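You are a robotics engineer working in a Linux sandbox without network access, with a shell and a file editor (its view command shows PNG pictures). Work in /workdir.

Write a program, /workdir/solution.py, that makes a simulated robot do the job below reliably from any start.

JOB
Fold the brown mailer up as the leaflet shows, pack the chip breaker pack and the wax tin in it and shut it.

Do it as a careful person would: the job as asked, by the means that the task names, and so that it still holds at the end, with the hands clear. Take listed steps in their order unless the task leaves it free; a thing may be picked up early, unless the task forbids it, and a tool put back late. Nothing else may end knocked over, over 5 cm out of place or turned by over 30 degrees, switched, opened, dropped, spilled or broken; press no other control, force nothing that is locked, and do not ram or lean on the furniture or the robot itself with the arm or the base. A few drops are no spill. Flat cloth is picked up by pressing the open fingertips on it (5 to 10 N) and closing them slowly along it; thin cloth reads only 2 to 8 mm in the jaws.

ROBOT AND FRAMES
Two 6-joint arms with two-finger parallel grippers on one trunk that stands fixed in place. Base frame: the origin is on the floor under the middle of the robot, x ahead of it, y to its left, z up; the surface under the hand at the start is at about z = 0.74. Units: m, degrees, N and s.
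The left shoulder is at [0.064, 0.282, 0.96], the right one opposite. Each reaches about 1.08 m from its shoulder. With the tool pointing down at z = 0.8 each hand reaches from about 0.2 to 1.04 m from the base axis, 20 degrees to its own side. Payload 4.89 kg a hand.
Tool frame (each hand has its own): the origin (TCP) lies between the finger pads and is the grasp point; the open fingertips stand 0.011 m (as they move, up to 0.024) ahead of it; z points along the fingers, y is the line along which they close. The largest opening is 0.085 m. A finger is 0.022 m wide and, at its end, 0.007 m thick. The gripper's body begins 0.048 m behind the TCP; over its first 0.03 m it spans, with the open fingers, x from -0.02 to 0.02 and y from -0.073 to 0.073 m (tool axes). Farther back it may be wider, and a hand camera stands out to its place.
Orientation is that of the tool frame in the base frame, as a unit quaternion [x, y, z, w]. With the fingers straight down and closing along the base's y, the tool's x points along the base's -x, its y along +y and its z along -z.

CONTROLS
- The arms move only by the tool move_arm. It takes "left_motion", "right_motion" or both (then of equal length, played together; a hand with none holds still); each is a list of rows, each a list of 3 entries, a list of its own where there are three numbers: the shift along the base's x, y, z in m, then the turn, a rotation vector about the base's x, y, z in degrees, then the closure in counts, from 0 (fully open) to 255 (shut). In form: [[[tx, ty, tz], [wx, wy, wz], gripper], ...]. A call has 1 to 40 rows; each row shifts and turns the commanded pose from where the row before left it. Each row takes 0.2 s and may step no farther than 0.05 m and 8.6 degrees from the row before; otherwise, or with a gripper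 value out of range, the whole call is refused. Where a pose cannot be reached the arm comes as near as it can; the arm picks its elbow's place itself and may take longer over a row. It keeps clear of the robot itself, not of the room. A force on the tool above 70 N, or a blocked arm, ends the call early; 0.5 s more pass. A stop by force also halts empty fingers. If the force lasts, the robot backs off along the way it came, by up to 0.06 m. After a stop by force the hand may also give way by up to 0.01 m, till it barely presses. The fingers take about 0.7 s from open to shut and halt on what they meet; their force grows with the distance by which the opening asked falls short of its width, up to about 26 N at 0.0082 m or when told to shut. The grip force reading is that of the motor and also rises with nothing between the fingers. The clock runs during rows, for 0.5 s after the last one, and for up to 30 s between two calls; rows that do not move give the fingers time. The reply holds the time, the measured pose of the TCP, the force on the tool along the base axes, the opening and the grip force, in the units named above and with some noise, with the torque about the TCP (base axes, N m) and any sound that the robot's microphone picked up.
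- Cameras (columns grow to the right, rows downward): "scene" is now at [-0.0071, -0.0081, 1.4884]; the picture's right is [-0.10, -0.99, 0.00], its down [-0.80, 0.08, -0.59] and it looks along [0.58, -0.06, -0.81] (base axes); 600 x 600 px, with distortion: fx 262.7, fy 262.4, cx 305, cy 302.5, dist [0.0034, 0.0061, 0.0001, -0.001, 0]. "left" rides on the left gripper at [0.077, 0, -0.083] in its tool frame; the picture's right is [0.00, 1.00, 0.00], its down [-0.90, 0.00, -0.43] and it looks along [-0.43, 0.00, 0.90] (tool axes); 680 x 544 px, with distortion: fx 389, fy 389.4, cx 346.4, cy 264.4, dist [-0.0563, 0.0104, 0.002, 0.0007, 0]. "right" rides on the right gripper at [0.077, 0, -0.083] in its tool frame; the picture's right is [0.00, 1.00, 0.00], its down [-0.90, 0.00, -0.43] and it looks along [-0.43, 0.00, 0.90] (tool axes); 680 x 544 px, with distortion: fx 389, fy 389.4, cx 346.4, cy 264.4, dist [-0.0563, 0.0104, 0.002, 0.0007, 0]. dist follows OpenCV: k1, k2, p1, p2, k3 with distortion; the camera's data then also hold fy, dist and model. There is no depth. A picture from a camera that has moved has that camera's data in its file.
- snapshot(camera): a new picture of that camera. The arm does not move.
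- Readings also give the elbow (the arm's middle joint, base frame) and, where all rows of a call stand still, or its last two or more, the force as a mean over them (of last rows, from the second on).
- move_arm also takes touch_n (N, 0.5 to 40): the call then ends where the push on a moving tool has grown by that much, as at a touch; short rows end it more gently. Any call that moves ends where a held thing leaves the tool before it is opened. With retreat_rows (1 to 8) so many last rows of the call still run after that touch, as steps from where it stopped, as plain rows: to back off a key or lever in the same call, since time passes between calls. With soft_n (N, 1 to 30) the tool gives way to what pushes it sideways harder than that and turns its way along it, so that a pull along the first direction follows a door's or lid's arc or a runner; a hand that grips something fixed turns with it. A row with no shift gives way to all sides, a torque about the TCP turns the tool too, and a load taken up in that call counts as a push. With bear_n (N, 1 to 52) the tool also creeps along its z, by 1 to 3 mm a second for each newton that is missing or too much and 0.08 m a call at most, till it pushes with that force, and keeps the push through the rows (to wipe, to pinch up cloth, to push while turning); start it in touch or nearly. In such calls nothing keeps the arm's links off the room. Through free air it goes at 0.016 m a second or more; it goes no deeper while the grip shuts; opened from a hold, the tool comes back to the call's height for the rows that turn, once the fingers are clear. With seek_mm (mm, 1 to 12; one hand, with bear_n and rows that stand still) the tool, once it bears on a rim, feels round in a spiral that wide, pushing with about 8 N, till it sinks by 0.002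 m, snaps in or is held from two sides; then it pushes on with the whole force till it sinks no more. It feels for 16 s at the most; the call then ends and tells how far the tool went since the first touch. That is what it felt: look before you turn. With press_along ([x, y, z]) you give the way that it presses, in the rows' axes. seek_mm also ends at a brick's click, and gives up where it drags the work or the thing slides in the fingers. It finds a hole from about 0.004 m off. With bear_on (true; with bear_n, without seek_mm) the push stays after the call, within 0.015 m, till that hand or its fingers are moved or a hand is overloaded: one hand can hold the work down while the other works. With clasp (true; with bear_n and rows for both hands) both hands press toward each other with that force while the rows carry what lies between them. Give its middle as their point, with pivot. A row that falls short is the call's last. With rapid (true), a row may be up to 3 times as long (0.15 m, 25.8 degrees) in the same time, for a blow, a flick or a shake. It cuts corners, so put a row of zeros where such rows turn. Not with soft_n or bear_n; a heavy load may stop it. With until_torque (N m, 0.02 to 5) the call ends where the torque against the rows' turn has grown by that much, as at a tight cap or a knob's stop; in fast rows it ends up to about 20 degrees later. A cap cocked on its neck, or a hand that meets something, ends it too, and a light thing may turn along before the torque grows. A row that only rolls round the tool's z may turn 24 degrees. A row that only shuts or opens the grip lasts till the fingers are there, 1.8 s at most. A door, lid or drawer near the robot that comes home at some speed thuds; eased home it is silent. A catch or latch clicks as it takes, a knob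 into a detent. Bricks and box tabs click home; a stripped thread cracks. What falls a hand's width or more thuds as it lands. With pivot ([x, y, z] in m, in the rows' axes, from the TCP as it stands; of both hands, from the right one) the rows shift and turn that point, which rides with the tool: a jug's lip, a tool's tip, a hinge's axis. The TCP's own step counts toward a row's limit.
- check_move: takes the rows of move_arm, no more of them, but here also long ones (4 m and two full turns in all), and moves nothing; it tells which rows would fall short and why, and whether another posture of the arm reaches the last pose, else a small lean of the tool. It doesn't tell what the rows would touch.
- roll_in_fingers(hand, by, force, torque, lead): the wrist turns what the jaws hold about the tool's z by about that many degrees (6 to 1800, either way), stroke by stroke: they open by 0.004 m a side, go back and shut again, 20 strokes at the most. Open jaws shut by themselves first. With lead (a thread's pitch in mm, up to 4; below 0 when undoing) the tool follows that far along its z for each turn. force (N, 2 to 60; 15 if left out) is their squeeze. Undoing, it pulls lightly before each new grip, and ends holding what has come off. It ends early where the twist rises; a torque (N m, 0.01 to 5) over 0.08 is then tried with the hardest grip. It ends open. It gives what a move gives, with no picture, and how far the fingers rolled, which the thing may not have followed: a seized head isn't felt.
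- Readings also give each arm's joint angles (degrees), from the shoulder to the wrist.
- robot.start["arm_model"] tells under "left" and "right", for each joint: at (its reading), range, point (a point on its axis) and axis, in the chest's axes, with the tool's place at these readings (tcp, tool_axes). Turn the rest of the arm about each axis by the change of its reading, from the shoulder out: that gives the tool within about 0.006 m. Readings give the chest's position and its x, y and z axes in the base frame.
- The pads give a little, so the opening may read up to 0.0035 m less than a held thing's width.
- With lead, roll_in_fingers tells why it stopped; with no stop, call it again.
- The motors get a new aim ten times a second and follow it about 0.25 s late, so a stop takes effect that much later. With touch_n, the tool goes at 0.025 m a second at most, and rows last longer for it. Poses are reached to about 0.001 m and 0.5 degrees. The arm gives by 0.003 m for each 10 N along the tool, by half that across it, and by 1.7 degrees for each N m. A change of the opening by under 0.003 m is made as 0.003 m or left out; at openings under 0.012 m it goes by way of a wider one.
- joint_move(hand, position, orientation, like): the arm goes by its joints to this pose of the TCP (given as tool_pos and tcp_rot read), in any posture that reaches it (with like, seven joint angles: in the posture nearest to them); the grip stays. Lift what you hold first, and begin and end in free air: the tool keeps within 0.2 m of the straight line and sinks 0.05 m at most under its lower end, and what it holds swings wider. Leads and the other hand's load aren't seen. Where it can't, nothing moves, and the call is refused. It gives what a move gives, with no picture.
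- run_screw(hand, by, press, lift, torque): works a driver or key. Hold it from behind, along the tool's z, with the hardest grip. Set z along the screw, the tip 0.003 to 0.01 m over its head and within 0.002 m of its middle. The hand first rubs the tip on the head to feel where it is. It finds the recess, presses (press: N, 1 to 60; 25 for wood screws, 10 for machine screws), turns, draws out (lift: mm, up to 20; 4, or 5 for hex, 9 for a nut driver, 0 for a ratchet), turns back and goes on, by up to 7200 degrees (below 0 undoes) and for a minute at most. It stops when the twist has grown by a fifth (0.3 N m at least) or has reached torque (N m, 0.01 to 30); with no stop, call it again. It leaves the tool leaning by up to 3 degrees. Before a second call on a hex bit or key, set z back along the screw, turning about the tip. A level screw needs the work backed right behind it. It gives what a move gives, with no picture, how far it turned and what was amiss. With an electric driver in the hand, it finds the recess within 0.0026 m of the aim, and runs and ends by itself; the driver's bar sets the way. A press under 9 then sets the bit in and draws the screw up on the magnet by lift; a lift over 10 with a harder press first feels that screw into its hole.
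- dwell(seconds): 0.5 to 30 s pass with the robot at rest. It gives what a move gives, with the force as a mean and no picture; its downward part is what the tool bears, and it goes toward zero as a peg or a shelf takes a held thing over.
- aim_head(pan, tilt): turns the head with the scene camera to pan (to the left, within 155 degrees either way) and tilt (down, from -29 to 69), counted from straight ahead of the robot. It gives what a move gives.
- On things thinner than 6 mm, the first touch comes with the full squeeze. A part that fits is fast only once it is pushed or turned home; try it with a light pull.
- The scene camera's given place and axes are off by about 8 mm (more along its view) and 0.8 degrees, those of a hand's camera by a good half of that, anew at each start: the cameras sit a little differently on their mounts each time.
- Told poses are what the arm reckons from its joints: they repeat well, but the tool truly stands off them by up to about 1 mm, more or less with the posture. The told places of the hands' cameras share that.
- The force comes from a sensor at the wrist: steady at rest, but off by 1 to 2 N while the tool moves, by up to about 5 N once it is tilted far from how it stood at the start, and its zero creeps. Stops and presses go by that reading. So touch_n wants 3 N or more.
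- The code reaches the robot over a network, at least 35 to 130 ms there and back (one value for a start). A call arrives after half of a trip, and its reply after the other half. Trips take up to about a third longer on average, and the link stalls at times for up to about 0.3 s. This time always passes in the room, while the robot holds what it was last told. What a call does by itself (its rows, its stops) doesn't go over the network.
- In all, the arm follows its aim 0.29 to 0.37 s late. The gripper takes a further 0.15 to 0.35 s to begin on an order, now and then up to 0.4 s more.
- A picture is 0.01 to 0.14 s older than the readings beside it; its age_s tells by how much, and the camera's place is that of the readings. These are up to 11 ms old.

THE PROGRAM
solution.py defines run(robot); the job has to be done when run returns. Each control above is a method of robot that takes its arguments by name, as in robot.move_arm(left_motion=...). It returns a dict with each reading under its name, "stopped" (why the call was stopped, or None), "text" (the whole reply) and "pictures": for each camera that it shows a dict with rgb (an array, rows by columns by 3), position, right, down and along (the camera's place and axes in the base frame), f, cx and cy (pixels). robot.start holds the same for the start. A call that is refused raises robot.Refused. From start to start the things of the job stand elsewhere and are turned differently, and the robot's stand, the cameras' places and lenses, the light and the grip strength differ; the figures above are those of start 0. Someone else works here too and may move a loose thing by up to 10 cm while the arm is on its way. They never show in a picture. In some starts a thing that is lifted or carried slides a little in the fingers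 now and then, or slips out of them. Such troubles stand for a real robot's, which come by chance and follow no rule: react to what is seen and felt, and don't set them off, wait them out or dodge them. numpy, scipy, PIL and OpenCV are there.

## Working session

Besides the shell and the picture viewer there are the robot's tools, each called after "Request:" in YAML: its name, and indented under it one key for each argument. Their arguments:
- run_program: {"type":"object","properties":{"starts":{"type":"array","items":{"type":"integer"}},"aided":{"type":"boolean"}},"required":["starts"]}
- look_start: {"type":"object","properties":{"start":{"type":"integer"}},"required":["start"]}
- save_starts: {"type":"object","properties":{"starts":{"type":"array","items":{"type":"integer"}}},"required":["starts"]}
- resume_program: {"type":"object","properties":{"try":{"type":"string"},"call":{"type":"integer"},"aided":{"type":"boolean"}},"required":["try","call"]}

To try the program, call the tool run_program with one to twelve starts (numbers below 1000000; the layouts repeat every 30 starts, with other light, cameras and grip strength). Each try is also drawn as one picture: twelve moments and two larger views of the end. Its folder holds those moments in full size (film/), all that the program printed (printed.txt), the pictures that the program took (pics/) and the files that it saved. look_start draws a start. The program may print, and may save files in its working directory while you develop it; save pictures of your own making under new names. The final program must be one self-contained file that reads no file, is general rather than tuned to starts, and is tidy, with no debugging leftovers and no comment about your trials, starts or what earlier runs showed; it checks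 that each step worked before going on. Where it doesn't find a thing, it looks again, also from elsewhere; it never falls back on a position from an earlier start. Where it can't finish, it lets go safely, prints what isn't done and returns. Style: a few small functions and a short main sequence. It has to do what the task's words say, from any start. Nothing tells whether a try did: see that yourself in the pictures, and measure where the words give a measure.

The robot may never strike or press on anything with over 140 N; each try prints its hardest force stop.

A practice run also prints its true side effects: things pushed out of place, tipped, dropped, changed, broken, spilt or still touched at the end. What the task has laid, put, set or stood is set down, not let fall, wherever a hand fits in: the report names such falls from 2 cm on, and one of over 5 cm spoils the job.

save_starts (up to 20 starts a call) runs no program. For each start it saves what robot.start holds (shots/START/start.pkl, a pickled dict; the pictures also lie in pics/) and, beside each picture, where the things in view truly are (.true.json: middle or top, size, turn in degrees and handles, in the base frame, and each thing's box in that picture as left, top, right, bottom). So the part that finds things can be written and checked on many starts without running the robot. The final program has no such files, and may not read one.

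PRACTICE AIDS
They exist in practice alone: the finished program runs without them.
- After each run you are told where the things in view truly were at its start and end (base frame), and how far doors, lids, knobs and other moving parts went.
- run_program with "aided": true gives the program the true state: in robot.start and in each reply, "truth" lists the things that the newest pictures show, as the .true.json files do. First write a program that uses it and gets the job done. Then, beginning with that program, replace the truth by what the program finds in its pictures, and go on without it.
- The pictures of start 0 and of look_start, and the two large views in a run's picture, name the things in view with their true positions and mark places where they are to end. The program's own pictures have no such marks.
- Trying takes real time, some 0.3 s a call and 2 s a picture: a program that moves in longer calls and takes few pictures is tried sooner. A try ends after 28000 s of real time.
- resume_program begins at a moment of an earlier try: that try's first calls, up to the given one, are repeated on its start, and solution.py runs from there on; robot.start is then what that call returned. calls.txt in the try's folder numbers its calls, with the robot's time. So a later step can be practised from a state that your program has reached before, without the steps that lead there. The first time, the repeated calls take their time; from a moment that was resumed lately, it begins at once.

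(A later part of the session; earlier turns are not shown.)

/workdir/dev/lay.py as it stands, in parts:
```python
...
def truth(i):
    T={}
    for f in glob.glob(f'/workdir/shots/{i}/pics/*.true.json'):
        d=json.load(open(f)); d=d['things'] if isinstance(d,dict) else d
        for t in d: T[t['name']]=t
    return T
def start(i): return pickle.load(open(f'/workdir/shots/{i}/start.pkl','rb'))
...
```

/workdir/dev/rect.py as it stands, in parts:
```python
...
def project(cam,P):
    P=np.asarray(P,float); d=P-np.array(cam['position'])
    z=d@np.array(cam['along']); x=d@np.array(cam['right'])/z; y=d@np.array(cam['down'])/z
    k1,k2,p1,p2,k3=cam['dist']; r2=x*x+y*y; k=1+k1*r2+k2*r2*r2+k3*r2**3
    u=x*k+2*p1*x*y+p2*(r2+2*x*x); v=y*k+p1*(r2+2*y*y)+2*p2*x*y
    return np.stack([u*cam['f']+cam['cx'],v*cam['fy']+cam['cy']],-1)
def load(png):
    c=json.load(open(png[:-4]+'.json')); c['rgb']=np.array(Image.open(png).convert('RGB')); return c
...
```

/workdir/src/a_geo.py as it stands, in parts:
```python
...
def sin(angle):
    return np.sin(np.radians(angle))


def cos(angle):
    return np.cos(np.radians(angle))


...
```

Request:
run_program:
  starts: [11,18,23,28]
  aided: true

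```text
start 11: the program ran to its end; ended at 12 s after 10 calls; force stops 0; side effects: none; picture: runs/038_start11/film.png
truly, at the start (base frame, m): brown mailer middle [0.325, -0.061, 0.741], turned -123.0 degrees; chip breaker pack middle [0.48, 0.229, 0.748], turned -161.0 degrees; brown mailer inside top [0.328, -0.063, 0.743], turned -123.0 degrees; wax tin middle [0.662, -0.294, 0.748], turned 105.0 degrees; ball of twine middle [0.805, -0.31, 0.775], turned -90.0 degrees; brown mailer tuck flap middle [0.529, -0.194, 0.741], turned to -0.0 degrees (shut 90.0, open 0.0); mailer leaflet middle [0.77, 0.025, 0.873], turned -88.0 degrees; brown mailer lid middle [0.463, -0.151, 0.741], turned to -0.0 degrees (shut 90.0, open 0.0); brown mailer right lid wing middle [0.404, -0.242, 0.741], turned to 0.0 degrees (shut 90.0, open 0.0); brown mailer left lid wing middle [0.523, -0.061, 0.741], turned to 0.0 degrees (shut 90.0, open 0.0); brown mailer left inner wall middle [0.431, 0.101, 0.741], turned to 0.0 degrees (shut 90.0, open 0.0); brown mailer left wall top middle [0.413, 0.074, 0.741], turned to 0.0 degrees (shut 90.0, open 0.0); brown mailer left back ear middle [0.459, -0.006, 0.741], turned to 0.0 degrees (shut 90.0, open 0.0); brown mailer left outer wall middle [0.395, 0.046, 0.741], turned to -0.0 degrees (shut 90.0, open 0.0); brown mailer back wall middle [0.395, -0.106, 0.741], turned to -0.0 degrees (shut 90.0, open 0.0); brown mailer right back ear middle [0.329, -0.205, 0.741], turned to 0.0 degrees (shut 90.0, open 0.0)
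truly, at the end (base frame, m): brown mailer middle [0.325, -0.061, 0.741], turned -123.0 degrees; chip breaker pack middle [0.48, 0.229, 0.748], turned -161.0 degrees; brown mailer inside top [0.328, -0.063, 0.743], turned -123.0 degrees; wax tin middle [0.662, -0.294, 0.748], turned 105.0 degrees; brown mailer left inner wall middle [0.431, 0.101, 0.741], turned to 0.0 degrees (shut 90.0, open 0.0); brown mailer right inner wall middle [0.219, -0.222, 0.741], turned to 0.0 degrees (shut 90.0, open 0.0); brown mailer left wall top middle [0.413, 0.074, 0.741], turned to 0.0 degrees (shut 90.0, open 0.0); brown mailer right wall top middle [0.237, -0.195, 0.741], turned to 0.0 degrees (shut 90.0, open 0.0); brown mailer left back ear middle [0.459, -0.006, 0.741], turned to 0.0 degrees (shut 90.0, open 0.0); brown mailer right back ear middle [0.329, -0.205, 0.741], turned to 0.0 degrees (shut 90.0, open 0.0); brown mailer left outer wall middle [0.395, 0.046, 0.741], turned to -0.0 degrees (shut 90.0, open 0.0); brown mailer right outer wall middle [0.255, -0.168, 0.741], turned to -0.0 degrees (shut 90.0, open 0.0); brown mailer left lid wing middle [0.523, -0.061, 0.741], turned to 0.0 degrees (shut 90.0, open 0.0); brown mailer right lid wing middle [0.404, -0.242, 0.741], turned to 0.0 degrees (shut 90.0, open 0.0); brown mailer left front ear middle [0.321, 0.084, 0.741], turned to -0.0 degrees (shut 90.0, open 0.0); brown mailer right front ear middle [0.191, -0.115, 0.741], turned to -0.0 degrees (shut 90.0, open 0.0)
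truly, parts that move: brown mailer tuck flap turns from 90 (shut) to 0 (open) degrees: -0 at the start, -0 to -0 on the way, -0 at the end; brown mailer lid turns from 90 (shut) to 0 (open) degrees: -0 at the start, -0 to -0 on the way, -0 at the end; brown mailer right lid wing turns from 90 (shut) to 0 (open) degrees: 0 at the start, 0 to 0 on the way, 0 at the end; brown mailer left lid wing turns from 90 (shut) to 0 (open) degrees: 0 at the start, 0 to 0 on the way, 0 at the end; brown mailer left inner wall turns from 90 (shut) to 0 (open) degrees: 0 at the start, 0 to 0 on the way, 0 at the end; brown mailer left wall top turns from 90 (shut) to 0 (open) degrees: 0 at the start, 0 to 0 on the way, 0 at the end; brown mailer left back ear turns from 90 (shut) to 0 (open) degrees: 0 at the start, 0 to 0 on the way, 0 at the end; brown mailer left outer wall turns from 90 (shut) to 0 (open) degrees: -0 at the start, -0 to -0 on the way, -0 at the end
B [array([0.6, 0. , 0.9]), array([-0. , -1. ,  0.4])] 4.3 []
C [array([-0.3, -0.2,  1.5]), array([ 0.4, -1.2,  0.5])] 8.8 []
A [array([-0.7,  0. ,  1.6]), array([ 0.2, -0.4,  1.2])] 11.2 []

start 18: the program ran to its end; ended at 12 s after 10 calls; force stops 0; side effects: none; picture: runs/038_start18/film.png
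truly, at the start (base frame, m): brown mailer middle [0.344, 0.088, 0.741], turned -52.0 degrees; chip breaker pack middle [0.548, 0.366, 0.748], turned 17.0 degrees; brown mailer inside top [0.348, 0.09, 0.743], turned -52.0 degrees; wax tin middle [0.484, -0.181, 0.748], turned 163.0 degrees; brown mailer right inner wall middle [0.462, -0.066, 0.741], turned to 0.0 degrees (shut 90.0, open 0.0); brown mailer right wall top middle [0.442, -0.04, 0.741], turned to 0.0 degrees (shut 90.0, open 0.0); brown mailer right back ear middle [0.482, 0.044, 0.741], turned to 0.0 degrees (shut 90.0, open 0.0); mailer leaflet middle [0.755, 0.072, 0.873], turned -90.0 degrees; brown mailer right outer wall middle [0.422, -0.014, 0.741], turned to -0.0 degrees (shut 90.0, open 0.0); short lattice strip middle [0.453, 0.507, 0.75], turned -2.0 degrees; brown mailer right lid wing middle [0.542, 0.103, 0.741], turned to 0.0 degrees (shut 90.0, open 0.0); brown mailer tuck flap middle [0.538, 0.236, 0.741], turned to -0.0 degrees (shut 90.0, open 0.0); short lattice strip middle [0.457, 0.553, 0.75], turned -1.0 degrees; brown mailer right front ear middle [0.351, -0.057, 0.741], turned to -0.0 degrees (shut 90.0, open 0.0); brown mailer left lid wing middle [0.41, 0.275, 0.741], turned to 0.0 degrees (shut 90.0, open 0.0); short lattice strip middle [0.461, 0.599, 0.75], turned 0.0 degrees
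truly, at the end (base frame, m): brown mailer middle [0.344, 0.088, 0.741], turned -52.0 degrees; chip breaker pack middle [0.548, 0.366, 0.748], turned 17.0 degrees; brown mailer inside top [0.348, 0.09, 0.743], turned -52.0 degrees; wax tin middle [0.484, -0.181, 0.748], turned 163.0 degrees; brown mailer right inner wall middle [0.462, -0.066, 0.741], turned to 0.0 degrees (shut 90.0, open 0.0); brown mailer left inner wall middle [0.227, 0.241, 0.741], turned to 0.0 degrees (shut 90.0, open 0.0); brown mailer right wall top middle [0.442, -0.04, 0.741], turned to 0.0 degrees (shut 90.0, open 0.0); brown mailer left wall top middle [0.246, 0.215, 0.741], turned to 0.0 degrees (shut 90.0, open 0.0); brown mailer right back ear middle [0.482, 0.044, 0.741], turned to 0.0 degrees (shut 90.0, open 0.0); brown mailer left back ear middle [0.337, 0.232, 0.741], turned to 0.0 degrees (shut 90.0, open 0.0); brown mailer right outer wall middle [0.422, -0.014, 0.741], turned to -0.0 degrees (shut 90.0, open 0.0); brown mailer left outer wall middle [0.266, 0.189, 0.741], turned to -0.0 degrees (shut 90.0, open 0.0); brown mailer right lid wing middle [0.542, 0.103, 0.741], turned to 0.0 degrees (shut 90.0, open 0.0); brown mailer left lid wing middle [0.41, 0.275, 0.741], turned to 0.0 degrees (shut 90.0, open 0.0); mailer leaflet middle [0.755, 0.072, 0.873], turned -90.0 degrees; brown mailer right front ear middle [0.351, -0.057, 0.741], turned to -0.0 degrees (shut 90.0, open 0.0)
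truly, parts that move: brown mailer right inner wall turns from 90 (shut) to 0 (open) degrees: 0 at the start, 0 to 0 on the way, 0 at the end; brown mailer right wall top turns from 90 (shut) to 0 (open) degrees: 0 at the start, 0 to 0 on the way, 0 at the end; brown mailer right back ear turns from 90 (shut) to 0 (open) degrees: 0 at the start, 0 to 0 on the way, 0 at the end; brown mailer right outer wall turns from 90 (shut) to 0 (open) degrees: -0 at the start, -0 to -0 on the way, -0 at the end; brown mailer right lid wing turns from 90 (shut) to 0 (open) degrees: 0 at the start, 0 to 0 on the way, 0 at the end; brown mailer tuck flap turns from 90 (shut) to 0 (open) degrees: -0 at the start, -0 to -0 on the way, -0 at the end; brown mailer right front ear turns from 90 (shut) to 0 (open) degrees: -0 at the start, -0 to -0 on the way, -0 at the end; brown mailer left lid wing turns from 90 (shut) to 0 (open) degrees: 0 at the start, 0 to 0 on the way, 0 at the end
B [array([-0.6, -0.1, -0.7]), array([ 0.3, -0.2,  0.4])] 4.6 []
C [array([-0.1,  0.1,  0.2]), array([ 0.5, -0.3,  1.6])] 9.1 []
A [array([-0.4, -0.5,  0.1]), array([0.4, 0.3, 1. ])] 11.7 []

start 23: the program ran to its end; ended at 11 s after 10 calls; force stops 0; side effects: none; picture: runs/038_start23/film.png
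truly, at the start (base frame, m): brown mailer middle [0.369, 0.06, 0.741], turned -78.0 degrees; chip breaker pack middle [0.619, 0.269, 0.748], turned 31.0 degrees; brown mailer inside top [0.373, 0.061, 0.743], turned -78.0 degrees; wax tin middle [0.632, -0.318, 0.748], turned 104.0 degrees; short lattice strip middle [0.503, 0.457, 0.75], turned -2.0 degrees; short lattice strip middle [0.507, 0.503, 0.75], turned -1.0 degrees; short lattice strip middle [0.511, 0.549, 0.75], turned 0.0 degrees; ball of twine middle [0.855, -0.31, 0.775], turned -90.0 degrees; brown mailer left lid wing middle [0.507, 0.202, 0.741], turned to 0.0 degrees (shut 90.0, open 0.0); short lattice strip middle [0.515, 0.595, 0.75], turned 1.0 degrees; brown mailer tuck flap middle [0.607, 0.113, 0.741], turned to -0.0 degrees (shut 90.0, open 0.0); mailer leaflet middle [0.82, 0.01, 0.873], turned -92.0 degrees; brown mailer left back ear middle [0.423, 0.194, 0.741], turned to 0.0 degrees (shut 90.0, open 0.0); brown mailer lid middle [0.53, 0.096, 0.741], turned to -0.0 degrees (shut 90.0, open 0.0); walnut brace middle [0.348, 0.457, 0.75], turned 2.0 degrees; walnut brace middle [0.345, 0.503, 0.75], turned 1.0 degrees
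truly, at the end (base frame, m): brown mailer middle [0.369, 0.06, 0.741], turned -78.0 degrees; chip breaker pack middle [0.619, 0.269, 0.748], turned 31.0 degrees; brown mailer inside top [0.373, 0.061, 0.743], turned -78.0 degrees; wax tin middle [0.632, -0.318, 0.748], turned 104.0 degrees; brown mailer right inner wall middle [0.41, -0.128, 0.741], turned to 0.0 degrees (shut 90.0, open 0.0); brown mailer left inner wall middle [0.327, 0.249, 0.741], turned to 0.0 degrees (shut 90.0, open 0.0); brown mailer right wall top middle [0.403, -0.097, 0.741], turned to 0.0 degrees (shut 90.0, open 0.0); brown mailer left wall top middle [0.334, 0.217, 0.741], turned to 0.0 degrees (shut 90.0, open 0.0); brown mailer right back ear middle [0.474, -0.038, 0.741], turned to 0.0 degrees (shut 90.0, open 0.0); brown mailer left back ear middle [0.423, 0.194, 0.741], turned to 0.0 degrees (shut 90.0, open 0.0); brown mailer right outer wall middle [0.396, -0.065, 0.741], turned to -0.0 degrees (shut 90.0, open 0.0); brown mailer left outer wall middle [0.341, 0.185, 0.741], turned to -0.0 degrees (shut 90.0, open 0.0); brown mailer left lid wing middle [0.507, 0.202, 0.741], turned to 0.0 degrees (shut 90.0, open 0.0); brown mailer right lid wing middle [0.554, -0.01, 0.741], turned to 0.0 degrees (shut 90.0, open 0.0); brown mailer right front ear middle [0.314, -0.073, 0.741], turned to -0.0 degrees (shut 90.0, open 0.0); brown mailer left front ear middle [0.263, 0.158, 0.741], turned to -0.0 degrees (shut 90.0, open 0.0)
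truly, parts that move: brown mailer left lid wing turns from 90 (shut) to 0 (open) degrees: 0 at the start, 0 to 0 on the way, 0 at the end; brown mailer tuck flap turns from 90 (shut) to 0 (open) degrees: -0 at the start, -0 to -0 on the way, -0 at the end; brown mailer left back ear turns from 90 (shut) to 0 (open) degrees: 0 at the start, 0 to 0 on the way, 0 at the end; brown mailer lid turns from 90 (shut) to 0 (open) degrees: -0 at the start, -0 to -0 on the way, -0 at the end; brown mailer left inner wall turns from 90 (shut) to 0 (open) degrees: 0 at the start, 0 to 0 on the way, 0 at the end; brown mailer right inner wall turns from 90 (shut) to 0 (open) degrees: 0 at the start, 0 to 0 on the way, 0 at the end; brown mailer left wall top turns from 90 (shut) to 0 (open) degrees: 0 at the start, 0 to 0 on the way, 0 at the end; brown mailer right wall top turns from 90 (shut) to 0 (open) degrees: 0 at the start, 0 to 0 on the way, 0 at the end
B [array([0.3, 1. , 0.8]), array([ 0. ,  0.4, -0.6])] 4.0 []
C [array([-0.2,  0.5,  1.4]), array([-0.6,  1.4,  0.6])] 8.3 []
A [array([-0.6,  0.2,  1.1]), array([-1.1,  1.2,  0.6])] 10.6 []

start 28: the program ran to its end; ended at 11 s after 10 calls; force stops 0; side effects: none; picture: runs/038_start28/film.png
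truly, at the start (base frame, m): brown mailer middle [0.658, 0.009, 0.741], turned -98.0 degrees; chip breaker pack middle [0.833, 0.181, 0.748], turned -8.0 degrees; brown mailer inside top [0.662, 0.008, 0.743], turned -98.0 degrees; wax tin middle [0.428, -0.188, 0.748], turned -173.0 degrees; brown mailer left front ear middle [0.594, 0.138, 0.741], turned to -0.0 degrees (shut 90.0, open 0.0); brown mailer right front ear middle [0.56, -0.097, 0.741], turned to -0.0 degrees (shut 90.0, open 0.0); brown mailer right inner wall middle [0.631, -0.183, 0.741], turned to 0.0 degrees (shut 90.0, open 0.0); brown mailer left wall top middle [0.681, 0.168, 0.741], turned to 0.0 degrees (shut 90.0, open 0.0); brown mailer left inner wall middle [0.686, 0.2, 0.741], turned to 0.0 degrees (shut 90.0, open 0.0); brown mailer right wall top middle [0.636, -0.151, 0.741], turned to 0.0 degrees (shut 90.0, open 0.0); brown mailer left outer wall middle [0.676, 0.135, 0.741], turned to -0.0 degrees (shut 90.0, open 0.0); brown mailer right outer wall middle [0.64, -0.118, 0.741], turned to -0.0 degrees (shut 90.0, open 0.0); brown mailer front wall middle [0.576, 0.02, 0.741], turned to 0.0 degrees (shut 90.0, open 0.0); brown mailer right back ear middle [0.723, -0.12, 0.741], turned to 0.0 degrees (shut 90.0, open 0.0); brown mailer left back ear middle [0.756, 0.115, 0.741], turned to 0.0 degrees (shut 90.0, open 0.0); brown mailer back wall middle [0.741, -0.003, 0.741], turned to -0.0 degrees (shut 90.0, open 0.0)
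truly, at the end (base frame, m): brown mailer middle [0.658, 0.009, 0.741], turned -98.0 degrees; chip breaker pack middle [0.833, 0.181, 0.748], turned -8.0 degrees; brown mailer inside top [0.662, 0.008, 0.743], turned -98.0 degrees; wax tin middle [0.428, -0.188, 0.748], turned -173.0 degrees; brown mailer left inner wall middle [0.686, 0.2, 0.741], turned to 0.0 degrees (shut 90.0, open 0.0); brown mailer right inner wall middle [0.631, -0.183, 0.741], turned to 0.0 degrees (shut 90.0, open 0.0); brown mailer left wall top middle [0.681, 0.168, 0.741], turned to 0.0 degrees (shut 90.0, open 0.0); brown mailer right wall top middle [0.636, -0.151, 0.741], turned to 0.0 degrees (shut 90.0, open 0.0); mailer leaflet middle [0.86, -0.336, 0.873], turned -130.0 degrees; brown mailer left back ear middle [0.756, 0.115, 0.741], turned to 0.0 degrees (shut 90.0, open 0.0); brown mailer right back ear middle [0.723, -0.12, 0.741], turned to 0.0 degrees (shut 90.0, open 0.0); brown mailer left outer wall middle [0.676, 0.135, 0.741], turned to -0.0 degrees (shut 90.0, open 0.0); brown mailer right outer wall middle [0.64, -0.118, 0.741], turned to -0.0 degrees (shut 90.0, open 0.0); brown mailer left lid wing middle [0.838, 0.093, 0.741], turned to 0.0 degrees (shut 90.0, open 0.0); brown mailer right lid wing middle [0.807, -0.122, 0.741], turned to 0.0 degrees (shut 90.0, open 0.0); brown mailer left front ear middle [0.594, 0.138, 0.741], turned to -0.0 degrees (shut 90.0, open 0.0)
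truly, parts that move: brown mailer left front ear turns from 90 (shut) to 0 (open) degrees: -0 at the start, -0 to -0 on the way, -0 at the end; brown mailer right front ear turns from 90 (shut) to 0 (open) degrees: -0 at the start, -0 to -0 on the way, -0 at the end; brown mailer right inner wall turns from 90 (shut) to 0 (open) degrees: 0 at the start, 0 to 0 on the way, 0 at the end; brown mailer left wall top turns from 90 (shut) to 0 (open) degrees: 0 at the start, 0 to 0 on the way, 0 at the end; brown mailer left inner wall turns from 90 (shut) to 0 (open) degrees: 0 at the start, 0 to 0 on the way, 0 at the end; brown mailer right wall top turns from 90 (shut) to 0 (open) degrees: 0 at the start, 0 to 0 on the way, 0 at the end; brown mailer left outer wall turns from 90 (shut) to 0 (open) degrees: -0 at the start, -0 to -0 on the way, -0 at the end; brown mailer right outer wall turns from 90 (shut) to 0 (open) degrees: -0 at the start, -0 to -0 on the way, -0 at the end
B [array([-1.1, -0.7,  0.1]), array([-0.2, -0.1,  0.2])] 3.7 []
C [array([-0.4, -0.8,  0.1]), array([ 0.3, -0.8,  0.9])] 8.2 []
A [array([-0.7, -0.9,  0.5]), array([ 0.2, -0.1,  1.2])] 10.6 []
```

```bash
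cd /workdir; for d in $(ls -d runs/* | tail -4); do echo $d; cat $d/printed.txt; ls -l --time-style=full-iso $d/views.pkl; done
```

```text
runs/038_start11
B [array([0.6, 0. , 0.9]), array([-0. , -1. ,  0.4])] 4.3 []
C [array([-0.3, -0.2,  1.5]), array([ 0.4, -1.2,  0.5])] 8.8 []
A [array([-0.7,  0. ,  1.6]), array([ 0.2, -0.4,  1.2])] 11.2 []
-rw-r--r-- 1 agent agent 11073026 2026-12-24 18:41:23.019475790 +0000 runs/038_start11/views.pkl
runs/038_start18
B [array([-0.6, -0.1, -0.7]), array([ 0.3, -0.2,  0.4])] 4.6 []
C [array([-0.1,  0.1,  0.2]), array([ 0.5, -0.3,  1.6])] 9.1 []
A [array([-0.4, -0.5,  0.1]), array([0.4, 0.3, 1. ])] 11.7 []
-rw-r--r-- 1 agent agent 11072691 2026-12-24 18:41:21.399475863 +0000 runs/038_start18/views.pkl
runs/038_start23
B [array([0.3, 1. , 0.8]), array([ 0. ,  0.4, -0.6])] 4.0 []
C [array([-0.2,  0.5,  1.4]), array([-0.6,  1.4,  0.6])] 8.3 []
A [array([-0.6,  0.2,  1.1]), array([-1.1,  1.2,  0.6])] 10.6 []
-rw-r--r-- 1 agent agent 11072634 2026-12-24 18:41:19.443475950 +0000 runs/038_start23/views.pkl
runs/038_start28
B [array([-1.1, -0.7,  0.1]), array([-0.2, -0.1,  0.2])] 3.7 []
C [array([-0.4, -0.8,  0.1]), array([ 0.3, -0.8,  0.9])] 8.2 []
A [array([-0.7, -0.9,  0.5]), array([ 0.2, -0.1,  1.2])] 10.6 []
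-rw-r--r-- 1 agent agent 11072689 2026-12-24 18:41:21.187475872 +0000 runs/038_start28/views.pkl
```

```bash
cd /workdir && python3 -c "
import pickle,numpy as np,cv2
rows=[]
for i in (11,23):
    st,out=pickle.load(open(f'runs/038_start{i}/views.pkl','rb'))
    P={(n,c):r['pictures'][c]['rgb'] for n,c,r in out}
    rows.append(np.hstack([cv2.resize(P[k],(476,381),interpolation=cv2.INTER_AREA) for k in (('A','right'),('B','right'),('C','right'))]))
    if i==23: rows.append(np.hstack([cv2.resize(P[k],(476,381),interpolation=cv2.INTER_AREA) for k in (('A','left'),('B','left'),('A','scene'))]))
    print([r['pictures'][c]['age_s'] for n,c,r in out], list(out[0][2].keys()))
cv2.imwrite('v/a.png',np.vstack(rows)[...,::-1])"
```

```text
[0.045, 0.03, 0.053, 0.028, 0.054, 0.049, 0.037] ['stopped', 'text', 'taken', 'truth', 'pictures']
[0.106, 0.113, 0.091, 0.098, 0.106, 0.093, 0.09] ['stopped', 'text', 'taken', 'truth', 'pictures']
```

View /workdir/v/a.png

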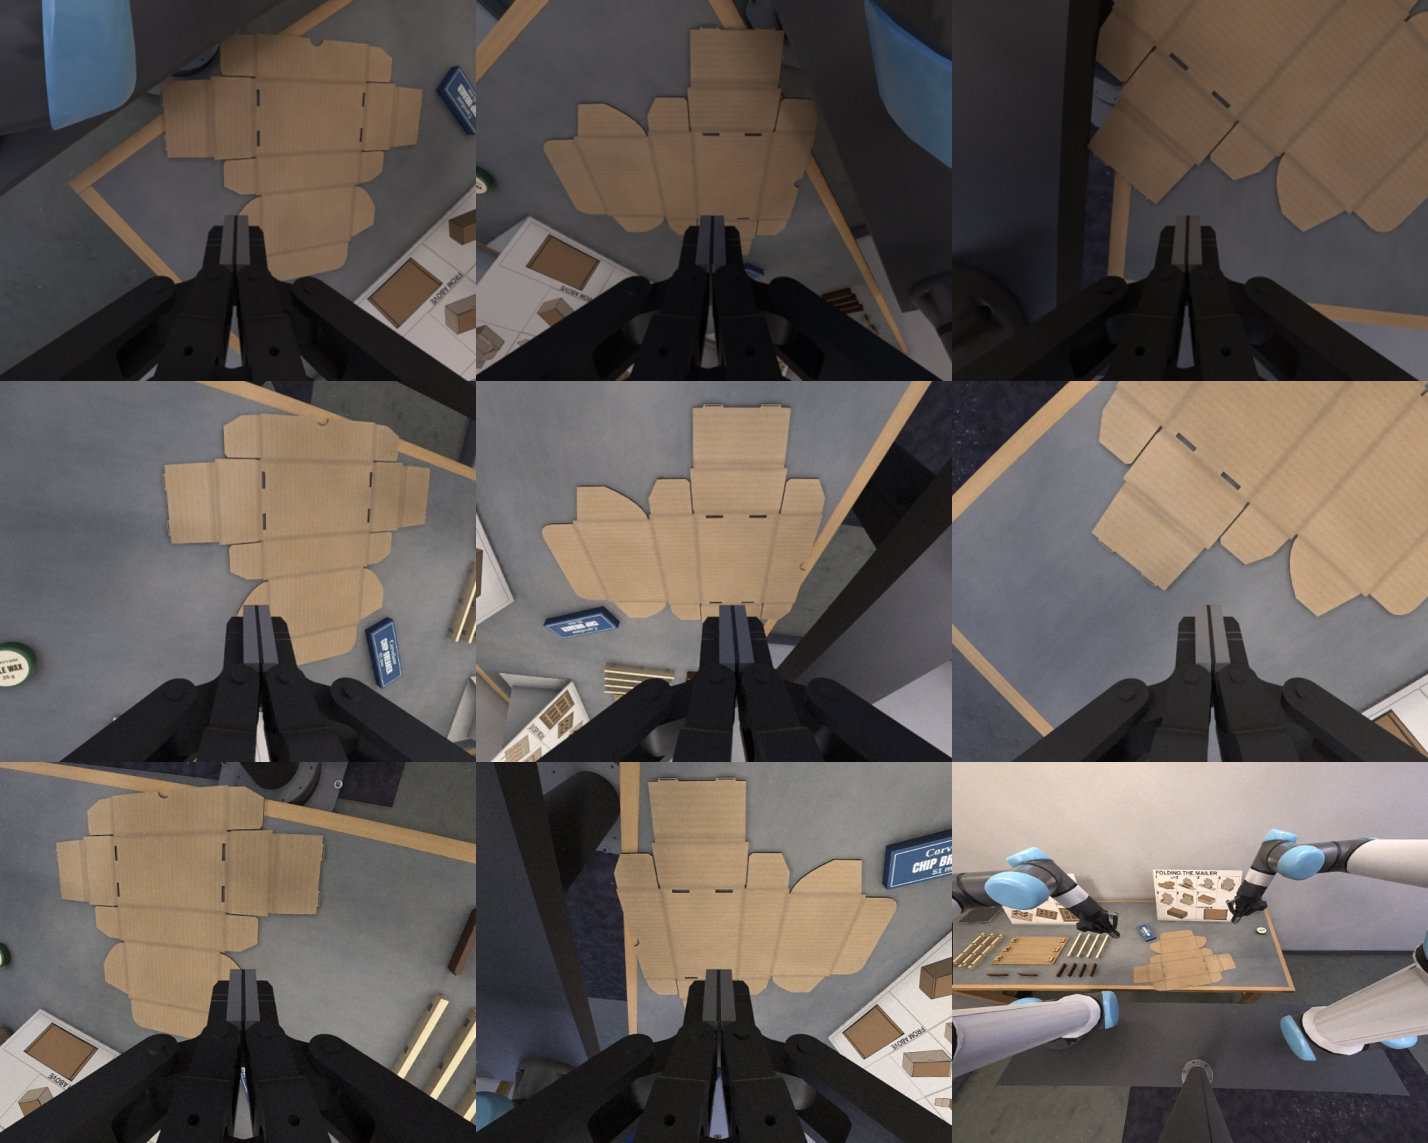

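```bash
cd /workdir && cat > dev/col.py <<'E'
import sys; sys.path[:0]=['/workdir/dev']
import numpy as np,cv2,pickle
from rect import *; from lay import *
def med(cam,P):
    q=project(cam,P).round().astype(int); return np.median(cam['rgb'][q[:,1].clip(0,599),q[:,0].clip(0,599)],0)
ims=[]
for i in range(30):
    s=start(i); T=truth(i); cam=s['pictures']['scene']; m=T['brown mailer']
    def ring(t,r,z,n=24): a=np.linspace(0,6.28,n); return np.c_[t['centre'][0]+r*np.cos(a),t['centre'][1]+r*np.sin(a),np.full(n,z)]
    f=cam['rgb'].astype(float); rb=(f[...,0]-f[...,2])/(f[...,0]+f[...,2]+20)
    c=med(cam,ring(m,.04,.743)); t=med(cam,ring(T['wax tin'],.06,.74)); r=lambda c:(c[0]-c[2])/(c[0]+c[2]+20)
    if i%3==0: print(i,c,t,'%.2f %.2f %.2f'%(r(c),r(t),np.median(rb)))
    row=[]
    for n in('wax tin','chip breaker pack'):
        q=project(cam,T[n]['centre']).round().astype(int); row.append(cv2.resize(cam['rgb'][q[1]-25:q[1]+25,q[0]-30:q[0]+30],None,fx=2,fy=2,interpolation=cv2.INTER_NEAREST))
    ims.append(np.hstack(row))
cv2.imwrite('v/a.png',np.vstack([np.hstack(ims[k:k+6]) for k in range(0,30,6)])[...,::-1])
E
python3 dev/col.py
```

```text
0 [163.5 138.5 104. ] [93.  94.  91.5] 0.21 0.01 -0.01
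3 [153.5 125.   91. ] [93.  91.5 88. ] 0.24 0.02 0.04
6 [158.  125.   83.5] [106.  101.5  93. ] 0.28 0.06 0.08
9 [143. 127. 101.] [72. 78. 83.] 0.16 -0.06 -0.05
12 [132. 114.  94.] [85.  89.5 94. ] 0.15 -0.05 -0.06
15 [162.  131.   93.5] [98.  95.  91.5] 0.25 0.03 0.04
18 [158.  131.   97.5] [91. 94. 95.] 0.22 -0.02 0.00
21 [162. 133.  99.] [97.5 97.5 99.5] 0.22 -0.01 0.01
24 [139.5 109.   80. ] [89.  85.5 84. ] 0.25 0.03 0.04
27 [158.  133.5  97. ] [91. 91. 87.] 0.22 0.02 0.03
```

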